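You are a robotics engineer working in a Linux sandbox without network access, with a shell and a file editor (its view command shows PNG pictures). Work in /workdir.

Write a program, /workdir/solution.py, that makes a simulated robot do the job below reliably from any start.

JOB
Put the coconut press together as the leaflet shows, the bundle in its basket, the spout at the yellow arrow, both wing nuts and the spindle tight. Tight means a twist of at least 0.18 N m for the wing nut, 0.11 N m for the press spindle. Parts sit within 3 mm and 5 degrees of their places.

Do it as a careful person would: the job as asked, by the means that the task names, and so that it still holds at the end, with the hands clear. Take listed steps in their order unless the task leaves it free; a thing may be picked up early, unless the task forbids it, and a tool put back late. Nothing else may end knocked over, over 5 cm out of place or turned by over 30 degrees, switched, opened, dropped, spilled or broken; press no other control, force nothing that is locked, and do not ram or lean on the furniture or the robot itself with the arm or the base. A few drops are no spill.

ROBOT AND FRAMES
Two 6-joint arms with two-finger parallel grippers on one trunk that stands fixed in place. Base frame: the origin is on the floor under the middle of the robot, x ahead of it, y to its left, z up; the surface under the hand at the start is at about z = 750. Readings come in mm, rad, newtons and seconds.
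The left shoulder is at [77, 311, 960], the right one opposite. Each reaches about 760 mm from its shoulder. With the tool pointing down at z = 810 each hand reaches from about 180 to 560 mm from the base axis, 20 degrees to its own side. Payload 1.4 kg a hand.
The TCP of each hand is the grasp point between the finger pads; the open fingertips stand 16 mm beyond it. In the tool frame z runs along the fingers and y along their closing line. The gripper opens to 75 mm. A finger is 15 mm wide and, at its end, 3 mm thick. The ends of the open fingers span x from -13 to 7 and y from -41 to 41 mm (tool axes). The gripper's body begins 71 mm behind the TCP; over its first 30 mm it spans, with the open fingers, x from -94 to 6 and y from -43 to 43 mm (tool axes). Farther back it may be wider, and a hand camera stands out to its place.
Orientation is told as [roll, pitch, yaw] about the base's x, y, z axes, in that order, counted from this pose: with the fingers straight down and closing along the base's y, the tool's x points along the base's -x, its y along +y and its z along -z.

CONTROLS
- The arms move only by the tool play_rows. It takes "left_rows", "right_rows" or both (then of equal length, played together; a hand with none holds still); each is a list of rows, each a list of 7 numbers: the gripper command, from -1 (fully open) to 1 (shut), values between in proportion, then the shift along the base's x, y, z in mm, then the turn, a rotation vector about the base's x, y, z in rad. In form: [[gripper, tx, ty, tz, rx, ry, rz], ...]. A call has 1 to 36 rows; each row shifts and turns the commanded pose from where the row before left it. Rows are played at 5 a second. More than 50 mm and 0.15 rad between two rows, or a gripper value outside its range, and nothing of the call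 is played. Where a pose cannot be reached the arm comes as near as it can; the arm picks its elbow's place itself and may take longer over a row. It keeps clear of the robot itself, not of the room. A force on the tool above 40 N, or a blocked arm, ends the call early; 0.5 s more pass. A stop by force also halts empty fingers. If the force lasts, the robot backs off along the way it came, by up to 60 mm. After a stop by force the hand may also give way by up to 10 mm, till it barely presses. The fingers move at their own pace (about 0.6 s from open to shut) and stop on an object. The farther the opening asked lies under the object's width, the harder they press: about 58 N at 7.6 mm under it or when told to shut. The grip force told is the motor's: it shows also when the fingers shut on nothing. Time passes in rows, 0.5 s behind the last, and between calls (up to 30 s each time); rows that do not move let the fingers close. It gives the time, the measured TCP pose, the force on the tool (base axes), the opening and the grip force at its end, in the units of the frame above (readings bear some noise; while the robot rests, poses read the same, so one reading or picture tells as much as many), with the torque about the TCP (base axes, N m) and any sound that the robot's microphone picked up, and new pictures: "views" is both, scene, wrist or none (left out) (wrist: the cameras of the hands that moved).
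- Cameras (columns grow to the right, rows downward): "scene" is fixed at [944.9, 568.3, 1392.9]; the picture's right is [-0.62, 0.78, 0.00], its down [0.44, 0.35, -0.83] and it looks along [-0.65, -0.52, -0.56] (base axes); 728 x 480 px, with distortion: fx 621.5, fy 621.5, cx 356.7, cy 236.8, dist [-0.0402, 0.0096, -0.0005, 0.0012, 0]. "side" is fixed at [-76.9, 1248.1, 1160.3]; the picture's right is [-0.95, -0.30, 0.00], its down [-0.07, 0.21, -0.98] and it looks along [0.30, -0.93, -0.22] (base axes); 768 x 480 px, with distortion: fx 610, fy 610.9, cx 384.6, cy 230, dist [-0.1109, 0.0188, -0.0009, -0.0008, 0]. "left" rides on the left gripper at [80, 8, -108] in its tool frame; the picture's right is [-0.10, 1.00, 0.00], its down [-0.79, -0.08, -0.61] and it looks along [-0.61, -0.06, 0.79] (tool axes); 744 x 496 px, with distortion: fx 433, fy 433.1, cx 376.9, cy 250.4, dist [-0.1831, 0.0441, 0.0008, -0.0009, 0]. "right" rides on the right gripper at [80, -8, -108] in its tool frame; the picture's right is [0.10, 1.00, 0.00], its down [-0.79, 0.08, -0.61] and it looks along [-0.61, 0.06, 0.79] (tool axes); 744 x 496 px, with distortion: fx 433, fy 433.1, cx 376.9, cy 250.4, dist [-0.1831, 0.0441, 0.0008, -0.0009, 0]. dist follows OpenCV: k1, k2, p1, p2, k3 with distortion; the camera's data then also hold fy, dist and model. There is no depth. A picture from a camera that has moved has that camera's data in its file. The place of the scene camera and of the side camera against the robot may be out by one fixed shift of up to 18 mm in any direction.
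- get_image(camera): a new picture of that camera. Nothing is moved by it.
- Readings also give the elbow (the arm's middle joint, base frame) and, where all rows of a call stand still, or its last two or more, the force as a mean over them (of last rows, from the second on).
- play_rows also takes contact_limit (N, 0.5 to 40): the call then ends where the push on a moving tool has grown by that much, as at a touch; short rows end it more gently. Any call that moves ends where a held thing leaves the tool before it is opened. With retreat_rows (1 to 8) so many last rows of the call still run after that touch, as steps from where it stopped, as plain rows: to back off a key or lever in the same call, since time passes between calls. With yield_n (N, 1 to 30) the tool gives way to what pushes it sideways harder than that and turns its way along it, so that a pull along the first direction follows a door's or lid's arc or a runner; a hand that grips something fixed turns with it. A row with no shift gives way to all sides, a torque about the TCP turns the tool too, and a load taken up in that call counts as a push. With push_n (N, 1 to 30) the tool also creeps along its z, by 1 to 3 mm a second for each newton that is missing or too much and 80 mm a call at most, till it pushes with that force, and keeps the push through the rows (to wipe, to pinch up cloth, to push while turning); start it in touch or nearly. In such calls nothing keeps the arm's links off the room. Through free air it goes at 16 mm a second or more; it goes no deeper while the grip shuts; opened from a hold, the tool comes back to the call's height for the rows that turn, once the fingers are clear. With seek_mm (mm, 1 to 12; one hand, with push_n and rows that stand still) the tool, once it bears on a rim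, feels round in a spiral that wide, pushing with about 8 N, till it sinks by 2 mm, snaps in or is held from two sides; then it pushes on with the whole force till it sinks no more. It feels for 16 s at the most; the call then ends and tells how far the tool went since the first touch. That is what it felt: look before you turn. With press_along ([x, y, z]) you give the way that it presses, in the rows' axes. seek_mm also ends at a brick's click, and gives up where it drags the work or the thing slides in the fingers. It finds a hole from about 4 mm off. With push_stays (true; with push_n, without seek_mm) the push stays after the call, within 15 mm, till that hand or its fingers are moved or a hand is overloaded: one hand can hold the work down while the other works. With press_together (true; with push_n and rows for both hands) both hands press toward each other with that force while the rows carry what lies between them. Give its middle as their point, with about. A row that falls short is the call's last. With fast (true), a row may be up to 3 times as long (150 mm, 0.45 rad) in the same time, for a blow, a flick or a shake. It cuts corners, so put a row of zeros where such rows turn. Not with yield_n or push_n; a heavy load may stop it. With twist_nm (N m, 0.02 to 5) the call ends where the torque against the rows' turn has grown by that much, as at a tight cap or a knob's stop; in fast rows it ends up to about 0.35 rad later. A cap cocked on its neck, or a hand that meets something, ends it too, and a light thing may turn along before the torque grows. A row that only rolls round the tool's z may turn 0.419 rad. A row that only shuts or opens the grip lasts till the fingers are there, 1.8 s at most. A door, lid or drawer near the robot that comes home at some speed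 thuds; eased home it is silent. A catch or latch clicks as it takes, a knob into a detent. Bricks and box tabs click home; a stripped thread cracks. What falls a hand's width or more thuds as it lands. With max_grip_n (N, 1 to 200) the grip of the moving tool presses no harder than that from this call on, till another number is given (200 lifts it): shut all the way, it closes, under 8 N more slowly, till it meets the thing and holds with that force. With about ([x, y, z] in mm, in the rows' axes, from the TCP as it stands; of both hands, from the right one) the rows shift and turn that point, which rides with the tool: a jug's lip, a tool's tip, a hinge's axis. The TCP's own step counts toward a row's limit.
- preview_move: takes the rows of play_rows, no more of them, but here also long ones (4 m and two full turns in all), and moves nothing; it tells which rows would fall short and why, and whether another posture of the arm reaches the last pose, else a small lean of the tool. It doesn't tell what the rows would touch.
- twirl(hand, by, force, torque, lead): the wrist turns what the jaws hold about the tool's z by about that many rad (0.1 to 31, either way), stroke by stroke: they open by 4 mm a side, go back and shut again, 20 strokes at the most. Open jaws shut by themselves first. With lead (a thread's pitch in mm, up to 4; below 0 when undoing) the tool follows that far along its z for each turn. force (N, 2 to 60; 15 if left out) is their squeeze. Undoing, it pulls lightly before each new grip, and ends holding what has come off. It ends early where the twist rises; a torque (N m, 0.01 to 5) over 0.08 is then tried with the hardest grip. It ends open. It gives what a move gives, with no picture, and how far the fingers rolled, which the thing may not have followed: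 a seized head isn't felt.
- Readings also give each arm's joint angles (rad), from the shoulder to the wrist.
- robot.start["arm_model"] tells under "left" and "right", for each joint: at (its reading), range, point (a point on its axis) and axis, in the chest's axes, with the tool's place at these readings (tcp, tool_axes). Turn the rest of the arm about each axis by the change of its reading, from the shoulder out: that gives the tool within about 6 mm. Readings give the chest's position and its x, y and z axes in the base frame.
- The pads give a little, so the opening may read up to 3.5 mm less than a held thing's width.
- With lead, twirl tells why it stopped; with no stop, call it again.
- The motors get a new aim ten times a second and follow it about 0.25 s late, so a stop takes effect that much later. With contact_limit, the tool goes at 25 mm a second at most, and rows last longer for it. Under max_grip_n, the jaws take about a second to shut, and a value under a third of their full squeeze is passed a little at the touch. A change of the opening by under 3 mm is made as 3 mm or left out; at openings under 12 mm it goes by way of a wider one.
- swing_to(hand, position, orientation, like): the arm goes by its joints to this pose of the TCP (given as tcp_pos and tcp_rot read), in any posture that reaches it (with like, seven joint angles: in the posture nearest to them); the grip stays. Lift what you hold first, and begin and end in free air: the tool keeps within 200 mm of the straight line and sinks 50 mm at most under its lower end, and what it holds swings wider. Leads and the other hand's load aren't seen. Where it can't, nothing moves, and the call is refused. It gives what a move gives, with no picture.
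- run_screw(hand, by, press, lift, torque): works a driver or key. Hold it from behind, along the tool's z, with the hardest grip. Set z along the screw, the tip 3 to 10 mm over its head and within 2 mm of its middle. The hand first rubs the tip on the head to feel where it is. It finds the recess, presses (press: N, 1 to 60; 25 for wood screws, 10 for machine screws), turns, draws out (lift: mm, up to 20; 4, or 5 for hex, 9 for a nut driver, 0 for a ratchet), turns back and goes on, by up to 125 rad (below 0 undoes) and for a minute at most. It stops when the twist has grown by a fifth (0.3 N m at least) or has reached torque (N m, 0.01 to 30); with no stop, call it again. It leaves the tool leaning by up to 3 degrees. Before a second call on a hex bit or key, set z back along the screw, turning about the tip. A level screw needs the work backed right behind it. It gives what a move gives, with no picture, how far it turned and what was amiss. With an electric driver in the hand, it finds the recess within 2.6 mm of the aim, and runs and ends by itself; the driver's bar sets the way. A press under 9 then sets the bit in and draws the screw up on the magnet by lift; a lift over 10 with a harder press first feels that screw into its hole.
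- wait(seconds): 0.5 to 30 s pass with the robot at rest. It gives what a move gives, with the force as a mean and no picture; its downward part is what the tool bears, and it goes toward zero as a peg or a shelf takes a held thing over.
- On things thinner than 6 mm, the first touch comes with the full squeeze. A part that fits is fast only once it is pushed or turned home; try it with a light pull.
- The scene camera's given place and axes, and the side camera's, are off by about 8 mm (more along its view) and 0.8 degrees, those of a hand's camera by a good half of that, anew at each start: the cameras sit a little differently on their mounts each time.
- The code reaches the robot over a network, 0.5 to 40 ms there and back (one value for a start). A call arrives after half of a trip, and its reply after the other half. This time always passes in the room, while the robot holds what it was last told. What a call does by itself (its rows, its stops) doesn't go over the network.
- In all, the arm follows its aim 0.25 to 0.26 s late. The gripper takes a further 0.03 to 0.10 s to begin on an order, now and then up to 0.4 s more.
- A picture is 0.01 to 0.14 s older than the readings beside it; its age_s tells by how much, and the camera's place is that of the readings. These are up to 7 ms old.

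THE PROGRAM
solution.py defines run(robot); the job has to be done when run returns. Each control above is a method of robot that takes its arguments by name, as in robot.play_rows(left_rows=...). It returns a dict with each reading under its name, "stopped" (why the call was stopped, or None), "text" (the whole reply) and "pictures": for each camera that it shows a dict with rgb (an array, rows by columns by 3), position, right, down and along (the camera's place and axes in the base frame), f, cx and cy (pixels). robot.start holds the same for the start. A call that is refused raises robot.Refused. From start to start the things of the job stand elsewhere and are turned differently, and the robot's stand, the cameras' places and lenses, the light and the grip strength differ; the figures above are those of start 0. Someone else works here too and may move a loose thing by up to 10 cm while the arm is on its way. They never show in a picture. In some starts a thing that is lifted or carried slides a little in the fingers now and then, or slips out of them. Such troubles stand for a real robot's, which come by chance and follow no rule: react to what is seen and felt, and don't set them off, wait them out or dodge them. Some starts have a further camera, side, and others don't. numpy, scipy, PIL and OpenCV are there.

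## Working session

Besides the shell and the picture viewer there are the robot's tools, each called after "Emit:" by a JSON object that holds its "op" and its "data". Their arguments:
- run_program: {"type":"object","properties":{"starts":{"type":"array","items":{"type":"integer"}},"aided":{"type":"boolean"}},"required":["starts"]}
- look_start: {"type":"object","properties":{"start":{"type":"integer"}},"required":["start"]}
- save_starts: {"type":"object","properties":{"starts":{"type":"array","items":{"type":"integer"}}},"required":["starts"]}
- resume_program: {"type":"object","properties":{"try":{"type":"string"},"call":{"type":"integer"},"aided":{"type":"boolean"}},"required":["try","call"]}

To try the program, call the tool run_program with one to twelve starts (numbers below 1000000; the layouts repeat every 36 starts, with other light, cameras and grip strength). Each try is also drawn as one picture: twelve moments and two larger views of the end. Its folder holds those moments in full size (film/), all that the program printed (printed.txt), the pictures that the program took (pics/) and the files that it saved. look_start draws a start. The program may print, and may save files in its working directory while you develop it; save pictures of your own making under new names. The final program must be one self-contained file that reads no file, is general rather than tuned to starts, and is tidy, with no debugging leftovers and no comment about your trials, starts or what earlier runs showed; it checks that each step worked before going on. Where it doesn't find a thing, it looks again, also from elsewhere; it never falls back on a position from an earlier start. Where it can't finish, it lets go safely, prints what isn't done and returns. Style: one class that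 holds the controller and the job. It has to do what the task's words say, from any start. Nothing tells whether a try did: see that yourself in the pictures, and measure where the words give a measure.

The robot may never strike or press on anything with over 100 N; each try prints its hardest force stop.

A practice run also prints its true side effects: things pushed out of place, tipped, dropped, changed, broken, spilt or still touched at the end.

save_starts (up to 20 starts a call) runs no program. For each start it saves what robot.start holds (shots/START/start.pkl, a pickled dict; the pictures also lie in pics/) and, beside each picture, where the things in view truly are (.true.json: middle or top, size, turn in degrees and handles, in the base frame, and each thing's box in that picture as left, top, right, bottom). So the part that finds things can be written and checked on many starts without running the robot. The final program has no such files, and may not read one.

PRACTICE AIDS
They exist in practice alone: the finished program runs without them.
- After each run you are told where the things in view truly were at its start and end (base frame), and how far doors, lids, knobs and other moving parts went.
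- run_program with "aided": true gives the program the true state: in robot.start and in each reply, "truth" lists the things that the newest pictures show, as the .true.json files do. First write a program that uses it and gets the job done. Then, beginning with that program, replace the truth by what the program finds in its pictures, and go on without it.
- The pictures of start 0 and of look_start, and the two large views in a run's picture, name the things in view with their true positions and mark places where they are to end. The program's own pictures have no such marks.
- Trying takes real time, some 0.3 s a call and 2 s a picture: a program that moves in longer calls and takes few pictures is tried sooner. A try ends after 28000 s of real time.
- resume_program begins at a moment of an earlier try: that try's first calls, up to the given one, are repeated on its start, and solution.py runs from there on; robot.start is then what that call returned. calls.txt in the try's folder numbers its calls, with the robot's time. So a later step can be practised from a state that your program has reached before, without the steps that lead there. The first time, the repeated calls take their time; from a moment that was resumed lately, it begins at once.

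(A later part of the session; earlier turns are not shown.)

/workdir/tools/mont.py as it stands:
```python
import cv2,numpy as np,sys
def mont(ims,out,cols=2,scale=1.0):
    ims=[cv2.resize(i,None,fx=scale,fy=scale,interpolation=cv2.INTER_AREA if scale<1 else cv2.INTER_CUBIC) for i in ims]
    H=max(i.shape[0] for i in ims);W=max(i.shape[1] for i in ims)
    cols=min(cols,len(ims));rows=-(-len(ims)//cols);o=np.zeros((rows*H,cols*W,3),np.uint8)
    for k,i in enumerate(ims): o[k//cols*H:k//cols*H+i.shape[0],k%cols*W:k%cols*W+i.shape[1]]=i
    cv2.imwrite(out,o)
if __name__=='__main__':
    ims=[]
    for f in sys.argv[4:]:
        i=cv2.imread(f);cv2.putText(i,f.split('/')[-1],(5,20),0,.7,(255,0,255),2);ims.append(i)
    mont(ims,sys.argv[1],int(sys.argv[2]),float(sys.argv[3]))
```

Emit:
{"op": "run_program", "data": {"starts": [0,1,2,3,4,5,6,7,8,9,10,11]}}

```text
start 0: the program ran to its end; ended at 42 s after 21 calls; force stops 0; side effects: none; picture: runs/023_start0/film.png
truly, at the start (base frame, mm): press base middle [390.0, 26.0, 830.0], turned 18.0 degrees; spouted drip pan middle [469.0, 241.0, 770.0], turned -70.0 degrees; punched press basket middle [294.0, 282.0, 795.0], turned 101.0 degrees; grated coconut bundle middle [225.0, 395.0, 784.0], turned -132.0 degrees; pressing plate middle [405.0, 471.0, 783.0], turned 98.0 degrees; spacer tube middle [461.0, -179.0, 815.0], turned -83.0 degrees; spacer tube middle [469.0, -239.0, 815.0], turned -83.0 degrees; cross beam middle [527.0, -202.0, 770.0], turned -79.0 degrees; wing nut middle [269.0, -248.0, 770.0], turned -149.0 degrees; wing nut middle [280.0, -373.0, 770.0], turned 165.0 degrees; press spindle middle [454.0, -357.0, 769.0], turned 51.0 degrees; coconut press parts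 board middle [384.0, 326.0, 754.0], turned -86.0 degrees; coconut press parts board middle [383.0, -275.0, 769.0], turned -83.0 degrees
truly, at the end (base frame, mm): press base middle [390.0, 26.0, 830.0], turned 18.0 degrees; spouted drip pan middle [469.0, 241.0, 770.0], turned -70.0 degrees; punched press basket middle [294.0, 282.0, 795.0], turned 101.0 degrees; grated coconut bundle middle [225.0, 395.0, 784.0], turned -132.0 degrees; pressing plate middle [405.0, 471.0, 783.0], turned 98.0 degrees; spacer tube middle [461.0, -179.0, 815.0], turned -83.0 degrees; spacer tube middle [469.0, -239.0, 815.0], turned -83.0 degrees; cross beam middle [527.0, -202.0, 770.0], turned -79.0 degrees; wing nut middle [269.0, -248.0, 770.0], turned -149.0 degrees; wing nut middle [280.0, -373.0, 770.0], turned 165.0 degrees; press spindle middle [454.0, -357.0, 769.0], turned 51.0 degrees; coconut press parts board middle [383.0, -275.0, 769.0], turned -83.0 degrees; coconut press parts board middle [384.0, 326.0, 754.0], turned -86.0 degrees

start 1: the program ran to its end; ended at 36 s after 21 calls; force stops 0; side effects: none; picture: runs/023_start1/film.png
truly, at the start (base frame, mm): press base middle [356.0, -33.0, 830.0], turned -84.0 degrees; spouted drip pan middle [407.0, 287.0, 770.0], turned -151.0 degrees; punched press basket middle [273.0, 178.0, 795.0], turned -81.0 degrees; grated coconut bundle middle [243.0, 351.0, 784.0], turned -161.0 degrees; pressing plate middle [339.0, 399.0, 783.0], turned -81.0 degrees; spacer tube middle [417.0, -246.0, 815.0], turned -92.0 degrees; spacer tube middle [415.0, -306.0, 815.0], turned -92.0 degrees; cross beam middle [230.0, -457.0, 770.0], turned -172.0 degrees; wing nut middle [293.0, -266.0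, 770.0], turned 88.0 degrees; wing nut middle [183.0, -366.0, 770.0], turned 52.0 degrees; press spindle middle [484.0, -303.0, 766.0], turned -68.0 degrees; coconut press parts board middle [324.0, -328.0, 769.0], turned -92.0 degrees; coconut press parts board middle [336.0, 315.0, 754.0], turned -81.0 degrees; coconut press leaflet middle [650.0, 17.0, 883.0], turned -92.0 degrees
truly, at the end (base frame, mm): press base middle [356.0, -33.0, 830.0], turned -84.0 degrees; spouted drip pan middle [407.0, 287.0, 770.0], turned -151.0 degrees; punched press basket middle [273.0, 178.0, 795.0], turned -81.0 degrees; grated coconut bundle middle [243.0, 351.0, 784.0], turned -161.0 degrees; pressing plate middle [339.0, 399.0, 783.0], turned -81.0 degrees; spacer tube middle [417.0, -246.0, 815.0], turned -92.0 degrees; spacer tube middle [415.0, -306.0, 815.0], turned -92.0 degrees; cross beam middle [230.0, -457.0, 770.0], turned -172.0 degrees; wing nut middle [293.0, -266.0, 770.0], turned 88.0 degrees; wing nut middle [183.0, -366.0, 770.0], turned 52.0 degrees; press spindle middle [484.0, -303.0, 766.0], turned -68.0 degrees; coconut press parts board middle [336.0, 315.0, 754.0], turned -81.0 degrees; coconut press parts board middle [324.0, -328.0, 769.0], turned -92.0 degrees

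start 2: the program ran to its end; ended at 41 s after 20 calls; force stops 0; side effects: none; picture: runs/023_start2/film.png
truly, at the start (base frame, mm): press base middle [359.0, 69.0, 830.0], turned -83.0 degrees; spouted drip pan middle [485.0, 296.0, 770.0], turned 103.0 degrees; punched press basket middle [304.0, 307.0, 795.0], turned -1.0 degrees; grated coconut bundle middle [248.0, 463.0, 784.0], turned -13.0 degrees; pressing plate middle [421.0, 532.0, 783.0], turned -96.0 degrees; spacer tube middle [498.0, -120.0, 815.0], turned -89.0 degrees; spacer tube middle [499.0, -180.0, 815.0], turned -89.0 degrees; cross beam middle [394.0, -206.0, 770.0], turned -89.0 degrees; wing nut middle [292.0, -166.0, 770.0], turned -170.0 degrees; wing nut middle [319.0, -275.0, 770.0], turned -154.0 degrees; press spindle middle [519.0, -250.0, 769.0], turned 80.0 degrees; coconut press parts board middle [397.0, 392.0, 754.0], turned -93.0 degrees; coconut press parts board middle [409.0, -206.0, 769.0], turned -89.0 degrees
truly, at the end (base frame, mm): press base middle [359.0, 69.0, 830.0], turned -83.0 degrees; spouted drip pan middle [485.0, 296.0, 770.0], turned 103.0 degrees; punched press basket middle [304.0, 307.0, 795.0], turned -1.0 degrees; grated coconut bundle middle [248.0, 463.0, 784.0], turned -13.0 degrees; pressing plate middle [421.0, 532.0, 783.0], turned -96.0 degrees; spacer tube middle [498.0, -120.0, 815.0], turned -89.0 degrees; spacer tube middle [499.0, -180.0, 815.0], turned -89.0 degrees; cross beam middle [394.0, -206.0, 770.0], turned -89.0 degrees; wing nut middle [292.0, -166.0, 770.0], turned -170.0 degrees; wing nut middle [319.0, -275.0, 770.0], turned -154.0 degrees; press spindle middle [519.0, -250.0, 769.0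], turned 80.0 degrees; coconut press parts board middle [409.0, -206.0, 769.0], turned -89.0 degrees; coconut press parts board middle [397.0, 392.0, 754.0], turned -93.0 degrees

start 3: the program ran to its end; ended at 40 s after 21 calls; force stops 0; side effects: none; picture: runs/023_start3/film.png
truly, at the start (base frame, mm): press base middle [468.0, -100.0, 830.0], turned -36.0 degrees; spouted drip pan middle [497.0, 121.0, 770.0], turned 84.0 degrees; punched press basket middle [331.0, 163.0, 795.0], turned 96.0 degrees; grated coconut bundle middle [320.0, 303.0, 784.0], turned 12.0 degrees; pressing plate middle [466.0, 317.0, 783.0], turned 85.0 degrees; spacer tube middle [506.0, -302.0, 815.0], turned -93.0 degrees; spacer tube middle [504.0, -362.0, 815.0], turned -93.0 degrees; cross beam middle [397.0, -382.0, 770.0], turned -93.0 degrees; wing nut middle [283.0, -274.0, 770.0], turned 71.0 degrees; wing nut middle [328.0, -476.0, 770.0], turned 71.0 degrees; press spindle middle [432.0, -524.0, 766.0], turned 119.0 degrees; coconut press parts board middle [412.0, -383.0, 769.0], turned -93.0 degrees; coconut press parts board middle [427.0, 192.0, 754.0], turned -92.0 degrees; narrow steel tray middle [460.0, 733.0, 761.0], turned -90.0 degrees; coconut press leaflet middle [736.0, -109.0, 883.0], turned -88.0 degrees
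truly, at the end (base frame, mm): press base middle [468.0, -100.0, 830.0], turned -36.0 degrees; spouted drip pan middle [497.0, 121.0, 770.0], turned 84.0 degrees; punched press basket middle [331.0, 163.0, 795.0], turned 96.0 degrees; grated coconut bundle middle [320.0, 303.0, 784.0], turned 12.0 degrees; pressing plate middle [466.0, 317.0, 783.0], turned 85.0 degrees; spacer tube middle [506.0, -302.0, 815.0], turned -93.0 degrees; spacer tube middle [504.0, -362.0, 815.0], turned -93.0 degrees; cross beam middle [397.0, -382.0, 770.0], turned -93.0 degrees; wing nut middle [283.0, -274.0, 770.0], turned 71.0 degrees; wing nut middle [328.0, -476.0, 770.0], turned 71.0 degrees; press spindle middle [432.0, -524.0, 766.0], turned 119.0 degrees; coconut press parts board middle [412.0, -383.0, 769.0], turned -93.0 degrees; coconut press parts board middle [427.0, 192.0, 754.0], turned -92.0 degrees

start 4: the program ran to its end; ended at 43 s after 20 calls; force stops 0; side effects: none; picture: runs/023_start4/film.png
truly, at the start (base frame, mm): press base middle [419.0, -40.0, 830.0], turned -174.0 degrees; spouted drip pan middle [458.0, 176.0, 770.0], turned 67.0 degrees; punched press basket middle [259.0, 179.0, 795.0], turned 122.0 degrees; grated coconut bundle middle [221.0, 305.0, 784.0], turned 164.0 degrees; pressing plate middle [384.0, 346.0, 783.0], turned -91.0 degrees; spacer tube middle [501.0, -280.0, 815.0], turned -96.0 degrees; spacer tube middle [495.0, -340.0, 815.0], turned -96.0 degrees; cross beam middle [388.0, -353.0, 770.0], turned -96.0 degrees; wing nut middle [275.0, -265.0, 770.0], turned -9.0 degrees; wing nut middle [273.0, -337.0, 770.0], turned -27.0 degrees; press spindle middle [510.0, -440.0, 768.0],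 turned -6.0 degrees; coconut press parts board middle [402.0, -355.0, 769.0], turned -96.0 degrees; coconut press parts board middle [369.0, 264.0, 754.0], turned -91.0 degrees
truly, at the end (base frame, mm): press base middle [419.0, -40.0, 830.0], turned -174.0 degrees; spouted drip pan middle [458.0, 176.0, 770.0], turned 67.0 degrees; punched press basket middle [259.0, 179.0, 795.0], turned 122.0 degrees; grated coconut bundle middle [221.0, 305.0, 784.0], turned 164.0 degrees; pressing plate middle [384.0, 346.0, 783.0], turned -91.0 degrees; spacer tube middle [501.0, -280.0, 815.0], turned -96.0 degrees; spacer tube middle [495.0, -340.0, 815.0], turned -96.0 degrees; cross beam middle [388.0, -353.0, 770.0], turned -96.0 degrees; wing nut middle [275.0, -265.0, 770.0], turned -9.0 degrees; wing nut middle [273.0, -337.0, 770.0], turned -27.0 degrees; press spindle middle [510.0, -440.0, 768.0], turned -6.0 degrees; coconut press parts board middle [402.0, -355.0, 769.0], turned -96.0 degrees; coconut press parts board middle [369.0, 264.0, 754.0], turned -91.0 degrees; coconut press leaflet middle [690.0, -63.0, 883.0], turned -90.0 degrees

start 5: the program ran to its end; ended at 35 s after 19 calls; force stops 0; side effects: none; picture: runs/023_start5/film.png
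truly, at the start (base frame, mm): press base middle [478.0, 78.0, 830.0], turned 177.0 degrees; spouted drip pan middle [539.0, 349.0, 770.0], turned -158.0 degrees; punched press basket middle [343.0, 319.0, 795.0], turned 38.0 degrees; grated coconut bundle middle [325.0, 490.0, 784.0], turned 78.0 degrees; pressing plate middle [517.0, 503.0, 783.0], turned 95.0 degrees; spacer tube middle [571.0, -106.0, 815.0], turned -91.0 degrees; spacer tube middle [570.0, -166.0, 815.0], turned -91.0 degrees; cross beam middle [381.0, -318.0, 770.0], turned -168.0 degrees; wing nut middle [300.0, -119.0, 760.0], turned 76.0 degrees; wing nut middle [343.0, -224.0, 770.0], turned 173.0 degrees; press spindle middle [514.0, -299.0, 769.0], turned 131.0 degrees; coconut press parts board middle [472.0, 386.0, 754.0], turned -88.0 degrees; coconut press parts board middle [479.0, -189.0, 769.0], turned -91.0 degrees
truly, at the end (base frame, mm): press base middle [478.0, 78.0, 830.0], turned 177.0 degrees; spouted drip pan middle [539.0, 349.0, 770.0], turned -158.0 degrees; punched press basket middle [343.0, 319.0, 795.0], turned 38.0 degrees; grated coconut bundle middle [325.0, 490.0, 784.0], turned 78.0 degrees; pressing plate middle [517.0, 503.0, 783.0], turned 95.0 degrees; spacer tube middle [571.0, -106.0, 815.0], turned -91.0 degrees; spacer tube middle [570.0, -166.0, 815.0], turned -91.0 degrees; cross beam middle [381.0, -318.0, 770.0], turned -168.0 degrees; wing nut middle [300.0, -119.0, 760.0], turned 76.0 degrees; wing nut middle [343.0, -224.0, 770.0], turned 173.0 degrees; press spindle middle [514.0, -299.0, 769.0], turned 131.0 degrees; coconut press parts board middle [472.0, 386.0, 754.0], turned -88.0 degrees; coconut press parts board middle [479.0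, -189.0, 769.0], turned -91.0 degrees

start 6: the program ran to its end; ended at 40 s after 21 calls; force stops 0; side effects: none; picture: runs/023_start6/film.png
truly, at the start (base frame, mm): press base middle [437.0, -115.0, 830.0], turned -57.0 degrees; spouted drip pan middle [519.0, 136.0, 770.0], turned -160.0 degrees; punched press basket middle [318.0, 114.0, 795.0], turned 10.0 degrees; grated coconut bundle middle [307.0, 282.0, 784.0], turned 174.0 degrees; pressing plate middle [529.0, 294.0, 783.0], turned 83.0 degrees; spacer tube middle [518.0, -338.0, 815.0], turned -90.0 degrees; spacer tube middle [519.0, -398.0, 815.0], turned -90.0 degrees; cross beam middle [448.0, -436.0, 770.0], turned 109.0 degrees; wing nut middle [263.0, -370.0, 762.0], turned -97.0 degrees; wing nut middle [354.0, -462.0, 770.0], turned 7.0 degrees; press spindle middle [578.0, -531.0, 767.0], turned 126.0 degrees; coconut press parts board middle [453.0, 174.0, 754.0], turned -90.0 degrees; coconut press parts board middle [429.0, -423.0, 769.0], turned -90.0 degrees
truly, at the end (base frame, mm): press base middle [437.0, -115.0, 830.0], turned -57.0 degrees; spouted drip pan middle [519.0, 136.0, 770.0], turned -160.0 degrees; punched press basket middle [318.0, 114.0, 795.0], turned 10.0 degrees; grated coconut bundle middle [307.0, 282.0, 784.0], turned 174.0 degrees; pressing plate middle [529.0, 294.0, 783.0], turned 83.0 degrees; spacer tube middle [518.0, -338.0, 815.0], turned -90.0 degrees; spacer tube middle [519.0, -398.0, 815.0], turned -90.0 degrees; cross beam middle [448.0, -436.0, 770.0], turned 109.0 degrees; wing nut middle [263.0, -370.0, 762.0], turned -97.0 degrees; wing nut middle [354.0, -462.0, 770.0], turned 7.0 degrees; press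 spindle middle [578.0, -531.0, 767.0], turned 126.0 degrees; coconut press parts board middle [429.0, -423.0, 769.0], turned -90.0 degrees; coconut press parts board middle [453.0, 174.0, 754.0], turned -90.0 degrees

start 7: the program ran to its end; ended at 38 s after 21 calls; force stops 0; side effects: none; picture: runs/023_start7/film.png
truly, at the start (base frame, mm): press base middle [498.0, 36.0, 830.0], turned -50.0 degrees; spouted drip pan middle [507.0, 263.0, 770.0], turned -78.0 degrees; punched press basket middle [284.0, 190.0, 792.0], turned -98.0 degrees; grated coconut bundle middle [291.0, 393.0, 784.0], turned 130.0 degrees; pressing plate middle [452.0, 474.0, 783.0], turned 11.0 degrees; spacer tube middle [502.0, -193.0, 815.0], turned -89.0 degrees; spacer tube middle [503.0, -253.0, 815.0], turned -89.0 degrees; cross beam middle [399.0, -280.0, 770.0], turned -89.0 degrees; wing nut middle [339.0, -317.0, 770.0], turned -149.0 degrees; wing nut middle [298.0, -388.0, 770.0], turned 67.0 degrees; press spindle middle [582.0, -382.0, 766.0], turned -117.0 degrees; coconut press parts board middle [414.0, -280.0, 769.0], turned -89.0 degrees; coconut press parts board middle [422.0, 331.0, 754.0], turned -90.0 degrees
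truly, at the end (base frame, mm): press base middle [498.0, 36.0, 830.0], turned -50.0 degrees; spouted drip pan middle [507.0, 263.0, 770.0], turned -78.0 degrees; punched press basket middle [284.0, 190.0, 792.0], turned -98.0 degrees; grated coconut bundle middle [291.0, 393.0, 784.0], turned 130.0 degrees; pressing plate middle [452.0, 474.0, 783.0], turned 11.0 degrees; spacer tube middle [502.0, -193.0, 815.0], turned -89.0 degrees; spacer tube middle [503.0, -253.0, 815.0], turned -89.0 degrees; cross beam middle [399.0, -280.0, 770.0], turned -89.0 degrees; wing nut middle [339.0, -317.0, 770.0], turned -149.0 degrees; wing nut middle [298.0, -388.0, 770.0], turned 67.0 degrees; press spindle middle [582.0, -382.0, 766.0], turned -117.0 degrees; coconut press parts board middle [414.0, -280.0, 769.0], turned -89.0 degrees; coconut press parts board middle [422.0, 331.0, 754.0], turned -90.0 degrees

start 8: the program ran to its end; ended at 40 s after 21 calls; force stops 0; side effects: none; picture: runs/023_start8/film.png
truly, at the start (base frame, mm): press base middle [513.0, 92.0, 830.0], turned 40.0 degrees; spouted drip pan middle [621.0, 351.0, 770.0], turned 116.0 degrees; punched press basket middle [385.0, 314.0, 795.0], turned -78.0 degrees; grated coconut bundle middle [395.0, 478.0, 784.0], turned -51.0 degrees; pressing plate middle [509.0, 516.0, 783.0], turned -165.0 degrees; spacer tube middle [631.0, -125.0, 815.0], turned -86.0 degrees; spacer tube middle [635.0, -185.0, 815.0], turned -86.0 degrees; cross beam middle [513.0, -317.0, 770.0], turned -94.0 degrees; wing nut middle [478.0, -163.0, 770.0], turned 61.0 degrees; wing nut middle [364.0, -210.0, 762.0], turned 117.0 degrees; press spindle middle [596.0, -355.0, 765.0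], turned -92.0 degrees; coconut press parts board middle [521.0, 410.0, 754.0], turned -86.0 degrees; coconut press parts board middle [547.0, -216.0, 769.0], turned -86.0 degrees
truly, at the end (base frame, mm): press base middle [513.0, 92.0, 830.0], turned 40.0 degrees; spouted drip pan middle [621.0, 351.0, 770.0], turned 116.0 degrees; punched press basket middle [385.0, 314.0, 795.0], turned -78.0 degrees; grated coconut bundle middle [395.0, 478.0, 784.0], turned -51.0 degrees; pressing plate middle [509.0, 516.0, 783.0], turned -165.0 degrees; spacer tube middle [631.0, -125.0, 815.0], turned -86.0 degrees; spacer tube middle [635.0, -185.0, 815.0], turned -86.0 degrees; cross beam middle [513.0, -317.0, 770.0], turned -94.0 degrees; wing nut middle [478.0, -163.0, 770.0], turned 61.0 degrees; wing nut middle [364.0, -210.0, 762.0], turned 117.0 degrees; press spindle middle [596.0, -355.0, 765.0], turned -92.0 degrees; coconut press parts board middle [521.0, 410.0, 754.0], turned -86.0 degrees; coconut press parts board middle [547.0, -216.0, 769.0], turned -86.0 degrees

start 9: the program ran to its end; ended at 47 s after 21 calls; force stops 0; side effects: none; picture: runs/023_start9/film.png
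truly, at the start (base frame, mm): press base middle [414.0, -5.0, 830.0], turned -175.0 degrees; spouted drip pan middle [519.0, 238.0, 770.0], turned -155.0 degrees; punched press basket middle [335.0, 163.0, 795.0], turned -122.0 degrees; grated coconut bundle middle [295.0, 406.0, 782.0], turned 146.0 degrees; pressing plate middle [459.0, 354.0, 783.0], turned -85.0 degrees; spacer tube middle [520.0, -266.0, 815.0], turned -98.0 degrees; spacer tube middle [511.0, -325.0, 815.0], turned -98.0 degrees; cross beam middle [267.0, -225.0, 768.0], turned -107.0 degrees; wing nut middle [455.0, -340.0, 770.0], turned 87.0 degrees; wing nut middle [302.0, -388.0, 770.0], turned -15.0 degrees; press spindle middle [552.0, -437.0, 767.0], turned 63.0 degrees; coconut press parts board middle [450.0, 271.0, 754.0], turned -85.0 degrees; coconut press parts board middle [418.0, -337.0, 769.0], turned -98.0 degrees
truly, at the end (base frame, mm): press base middle [414.0, -5.0, 830.0], turned -175.0 degrees; spouted drip pan middle [519.0, 238.0, 770.0], turned -155.0 degrees; punched press basket middle [335.0, 163.0, 795.0], turned -122.0 degrees; grated coconut bundle middle [295.0, 406.0, 782.0], turned 146.0 degrees; pressing plate middle [459.0, 354.0, 783.0], turned -85.0 degrees; spacer tube middle [520.0, -266.0, 815.0], turned -98.0 degrees; spacer tube middle [511.0, -325.0, 815.0], turned -98.0 degrees; cross beam middle [267.0, -225.0, 768.0], turned -107.0 degrees; wing nut middle [455.0, -340.0, 770.0], turned 87.0 degrees; wing nut middle [302.0, -388.0, 770.0], turned -15.0 degrees; press spindle middle [552.0, -437.0, 767.0], turned 63.0 degrees; coconut press parts board middle [418.0, -337.0, 769.0], turned -98.0 degrees; coconut press parts board middle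 [450.0, 271.0, 754.0], turned -85.0 degrees

start 10: the program ran to its end; ended at 41 s after 21 calls; force stops 0; side effects: none; picture: runs/023_start10/film.png
truly, at the start (base frame, mm): press base middle [482.0, -29.0, 830.0], turned -15.0 degrees; spouted drip pan middle [579.0, 242.0, 770.0], turned 62.0 degrees; punched press basket middle [397.0, 217.0, 795.0], turned -60.0 degrees; grated coconut bundle middle [408.0, 368.0, 784.0], turned 113.0 degrees; pressing plate middle [531.0, 397.0, 783.0], turned -83.0 degrees; spacer tube middle [615.0, -226.0, 815.0], turned -90.0 degrees; spacer tube middle [615.0, -286.0, 815.0], turned -90.0 degrees; cross beam middle [436.0, -342.0, 770.0], turned -94.0 degrees; wing nut middle [343.0, -280.0, 760.0], turned 85.0 degrees; wing nut middle [378.0, -366.0, 770.0], turned -106.0 degrees; press spindle middle [591.0, -427.0, 769.0], turned 71.0 degrees; coconut press parts board middle [526.0, 314.0, 754.0], turned -83.0 degrees; coconut press parts board middle [525.0, -311.0, 769.0], turned -90.0 degrees
truly, at the end (base frame, mm): press base middle [482.0, -29.0, 830.0], turned -15.0 degrees; spouted drip pan middle [579.0, 242.0, 770.0], turned 62.0 degrees; punched press basket middle [397.0, 217.0, 795.0], turned -60.0 degrees; grated coconut bundle middle [408.0, 368.0, 784.0], turned 113.0 degrees; pressing plate middle [531.0, 397.0, 783.0], turned -83.0 degrees; spacer tube middle [615.0, -226.0, 815.0], turned -90.0 degrees; spacer tube middle [615.0, -286.0, 815.0], turned -90.0 degrees; cross beam middle [436.0, -342.0, 770.0], turned -94.0 degrees; wing nut middle [343.0, -280.0, 760.0], turned 85.0 degrees; wing nut middle [378.0, -366.0, 770.0], turned -106.0 degrees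; press spindle middle [591.0, -427.0, 769.0], turned 71.0 degrees; coconut press parts board middle [525.0, -311.0, 769.0], turned -90.0 degrees; coconut press parts board middle [526.0, 314.0, 754.0], turned -83.0 degrees

start 11: the program ran to its end; ended at 29 s after 18 calls; force stops 0; side effects: none; picture: runs/023_start11/film.png
truly, at the start (base frame, mm): press base middle [367.0, -18.0, 830.0], turned 77.0 degrees; spouted drip pan middle [451.0, 297.0, 770.0], turned -157.0 degrees; punched press basket middle [269.0, 271.0, 795.0], turned -77.0 degrees; grated coconut bundle middle [239.0, 412.0, 784.0], turned 161.0 degrees; pressing plate middle [393.0, 414.0, 783.0], turned -87.0 degrees; spacer tube middle [460.0, -263.0, 815.0], turned -86.0 degrees; spacer tube middle [464.0, -323.0, 815.0], turned -86.0 degrees; cross beam middle [352.0, -410.0, 770.0], turned 97.0 degrees; wing nut middle [237.0, -349.0, 770.0], turned 164.0 degrees; wing nut middle [268.0, -449.0, 770.0], turned 152.0 degrees; press spindle middle [518.0, -420.0, 768.0], turned -7.0 degrees; coconut press parts board middle [383.0, 332.0, 754.0], turned -87.0 degrees; coconut press parts board middle [376.0, -354.0, 769.0], turned -86.0 degrees
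truly, at the end (base frame, mm): press base middle [367.0, -18.0, 830.0], turned 77.0 degrees; spouted drip pan middle [451.0, 297.0, 770.0], turned -157.0 degrees; punched press basket middle [269.0, 271.0, 795.0], turned -77.0 degrees; grated coconut bundle middle [239.0, 412.0, 784.0], turned 161.0 degrees; pressing plate middle [393.0, 414.0, 783.0], turned -87.0 degrees; spacer tube middle [460.0, -263.0, 815.0], turned -86.0 degrees; spacer tube middle [464.0, -323.0, 815.0], turned -86.0 degrees; cross beam middle [352.0, -410.0, 770.0], turned 97.0 degrees; wing nut middle [237.0, -349.0, 770.0], turned 164.0 degrees; wing nut middle [268.0, -449.0, 770.0], turned 152.0 degrees; press spindle middle [518.0, -420.0, 768.0], turned -7.0 degrees; coconut press parts board middle [383.0, 332.0, 754.0], turned -87.0 degrees; coconut press parts board middle [376.0, -354.0, 769.0], turned -86.0 degrees
```

```bash
cd /workdir; cat runs/023_start0/log.txt | cut -c1-170; grep -c "no viewpoint" runs/023*/log.txt | tr '\n' ' '; grep -h "no free\|TEXT" runs/023*/log.txt | cut -c1-200 | head -20;  python3 tools/mont.py tmp/a.png 3 .7 runs/023_start0/v*.jpg
```

```text
   3    2.4 travel r [ 300. -415. 1045.]  err [0.1 0.6 0.0 0.1 0.0 0.2] cpu0.0
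   4    7.2 travel l [ 388.  118. 1047.]  err [0.3 -0.5 -1.8 -0.1 0.1 0.2] cpu0.1
   5    7.2 [0.14 0.08 1.73 1.08 0.93 1.87] [ 376.48  120.27 1173.91] True
   6    9.3 travel l [ 369.  253. 1043.]  err [0.2 -0.4 -1.0 -0.2 0.1 -0.2] cpu0.0
   7    9.3 [-0.23 -0.02  1.75  1.33  1.09  1.75] [ 375.05  232.71 1168.1 ] True
   8   16.3 travel l [ 312.  411. 1055.]  err [-0.1 -0.6 -0.5 -0.1 -0.2 0.0] cpu0.1
   9   16.3 [-0.13 -0.31  1.89  1.22  1.78 -1.66] [ 276.74  460.64 1166.52] True
   9   16.3 no viewpoint
  10   18.1 travel l [ 421.  358. 1064.]  err [-0.2 -0.3 -1.1 -0.0 0.2 -0.1] cpu0.0
  11   18.1 [ 0.01  0.12  1.42  1.27  1.7  -1.31] [ 371.32  421.34 1162.46] True
  12   22.1 travel l [ 298.  415. 1044.]  err [-1.7 -1.2 -0.3 -0.3 0.2 -0.2] cpu0.0
  13   27.9 travel r [ 326.  -89. 1064.]  err [-0.3 -0.6 -0.5 0.0 -0.2 0.0] cpu0.0
  14   27.9 [ 0.99 -0.15  1.83  1.01  1.97 -1.62] [ 325.74 -142.7  1187.25] True
  16   37.4 travel r [ 324. -292. 1043.]  err [0.2 -0.8 -2.2 -0.1 0.6 0.1] cpu0.1
  17   37.4 [-0.51 -0.25  2.04  1.28  0.91  1.7 ] [ 315.71 -290.98 1177.49] True
  18   40.0 travel r [ 321. -307. 1054.]  err [-0.2 0.3 -0.2 -0.1 -0.2 0.1] cpu0.0
  19   40.0 [-0.24 -0.3   1.83  1.31  1.5   1.61] [ 301.52 -228.52 1162.06] True
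  19   40.0 no viewpoint
  20   42.3 travel r [ 377. -324. 1060.]  err [0.3 -0.5 -1.3 -0.2 -0.1 0.1] cpu0.0
  21   42.3 [-0.43  0.02  1.62  1.27  1.08  0.98] [ 307.78 -289.23 1170.73] True
  21   42.3 cpu 1.813923615
runs/023_start0/log.txt:2 runs/023_start1/log.txt:2 runs/023_start10/log.txt:2 runs/023_start11/log.txt:3 runs/023_start2/log.txt:2 runs/023_start3/log.txt:2 runs/023_start4/log.txt:2 runs/023_start5/log.txt:3 runs/023_start6/log.txt:2 runs/023_start7/log.txt:2 runs/023_start8/log.txt:2 runs/023_start9/log.txt:2   17   36.6 TEXT play_rows the right forearm leant on something, up to 32 N
  19   40.5 TEXT play_rows the right forearm leant on something, up to 34 N | hardest press of base, trunk or arm so far: 32 N
```

View /workdir/tmp/a.png

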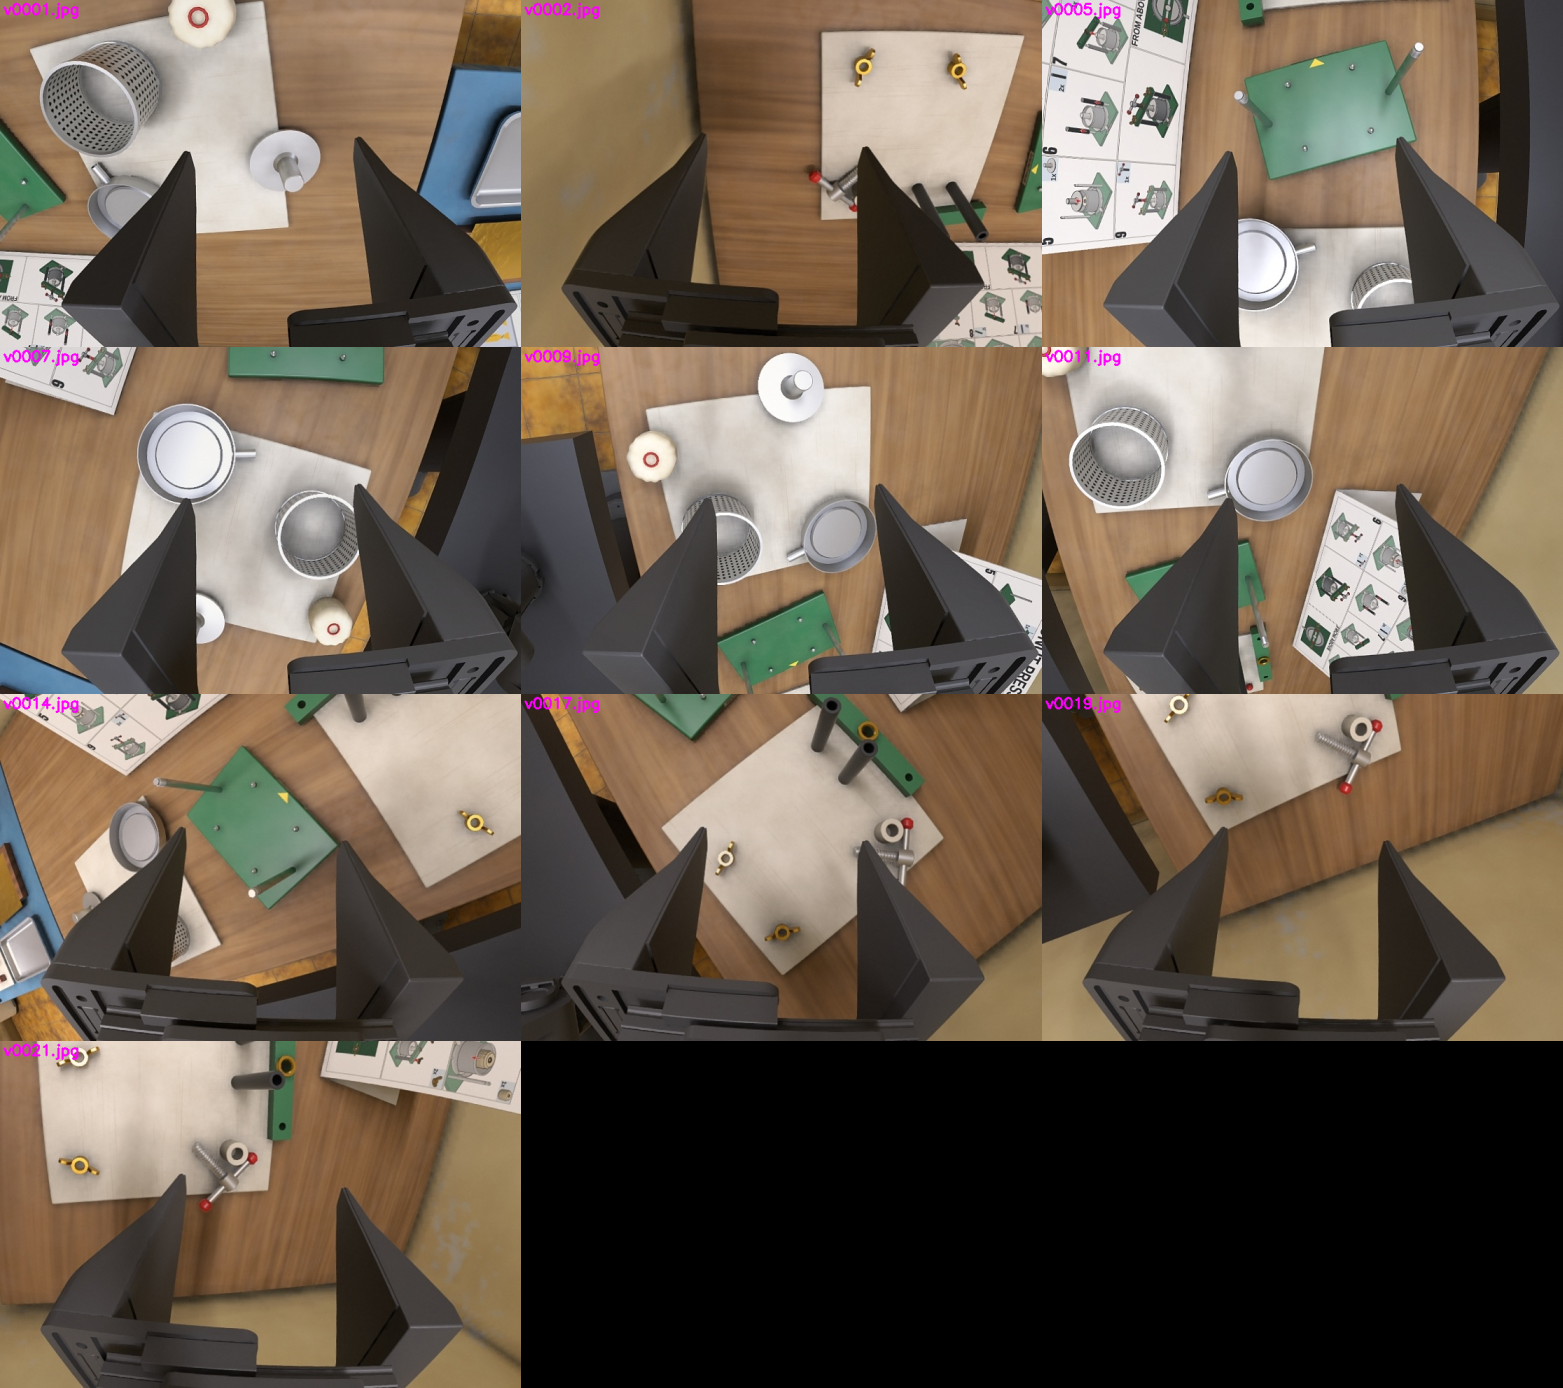

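```bash
cd /workdir && f=$(grep -l leant runs/023*/log.txt); echo $f; cat $f | cut -c1-170; grep -l leant runs/0*/log.txt; d=$(dirname $f); ls $d/film; python3 tools/mont.py tmp/a.png 3 .8 $d/film/0[6-9]*.png $d/film/1*.png
```

```text
runs/023_start2/log.txt
   3    2.3 travel r [ 299. -416. 1044.]  err [-0.2 -0.1 -0.4 0.2 -0.1 0.1] cpu0.1
   4    7.4 travel l [ 383.  221. 1055.]  err [1.2 1.1 -2.0 -0.1 0.4 0.1] cpu0.1
   5    7.4 [ 0.24 -0.13  1.7   1.17  1.3  -1.7 ] [ 393.76  328.49 1136.44] True
   6   10.3 travel l [ 312.  191. 1054.]  err [-0.6 -0.6 1.0 -0.6 0.0 0.1] cpu0.0
   7   10.3 [ 0.85 -0.27  1.96  1.23  2.08 -1.66] [ 316.36  216.99 1186.63] True
   8   12.3 travel l [ 359.  271. 1048.]  err [0.4 -0.3 -1.4 0.2 0.5 -0.2] cpu0.0
   9   12.3 [ 0.58 -0.01  1.82  1.38  2.26 -1.67] [ 375.29  254.41 1181.32] True
   9   12.3 no viewpoint
  10   15.4 travel l [ 424.  355. 1056.]  err [2.1 0.7 -1.8 -0.3 0.1 -0.1] cpu0.0
  11   15.4 [ 0.03  0.12  1.45  1.24  1.7  -1.3 ] [ 373.37  423.38 1161.09] True
  12   19.7 travel l [ 300.  415. 1044.]  err [0.5 -0.3 -0.8 -0.4 -0.1 0.3] cpu0.0
  13   25.7 travel r [ 327.  -81. 1058.]  err [1.7 0.3 -1.3 -0.4 0.0 -0.0] cpu0.1
  14   25.7 [ 1.   -0.13  1.83  1.    1.98 -1.6 ] [ 328.5  -140.28 1187.08] True
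  15   33.2 travel r [ 272. -151. 1053.]  err [0.8 -1.5 -3.0 -0.2 0.2 -0.0] cpu0.1
  16   33.2 [ 0.48 -0.32  1.83  1.33  1.6   1.74] [ 209.87  -82.31 1161.34] True
  17   36.6 TEXT play_rows the right forearm leant on something, up to 32 N
  17   36.6 travel r [ 305. -388. 1073.]  err [6.4 39.0 3.8 0.7 0.5 7.2] cpu0.0
  18   36.6 [-0.98 -0.21  1.87  1.38  0.99  1.68] [ 306.27 -375.42 1214.21] True
  18   36.6 no viewpoint
  19   40.5 TEXT play_rows the right forearm leant on something, up to 34 N | hardest press of base, trunk or arm so far: 32 N
  19   40.5 travel r [ 378. -199. 1055.]  err [1.8 -0.4 -0.2 -0.0 -0.1 -0.1] cpu0.1
  20   40.5 [0.26 0.06 1.47 1.33 1.71 1.26] [ 298.62 -121.6  1142.9 ] True
  20   40.5 cpu 1.866512202
runs/023_start2/log.txt
00_0s.png
01_7s.png
02_7s.png
03_15s.png
04_15s.png
05_26s.png
06_26s.png
07_33s.png
08_33s.png
09_41s.png
10_41s.png
11_41s.png
```

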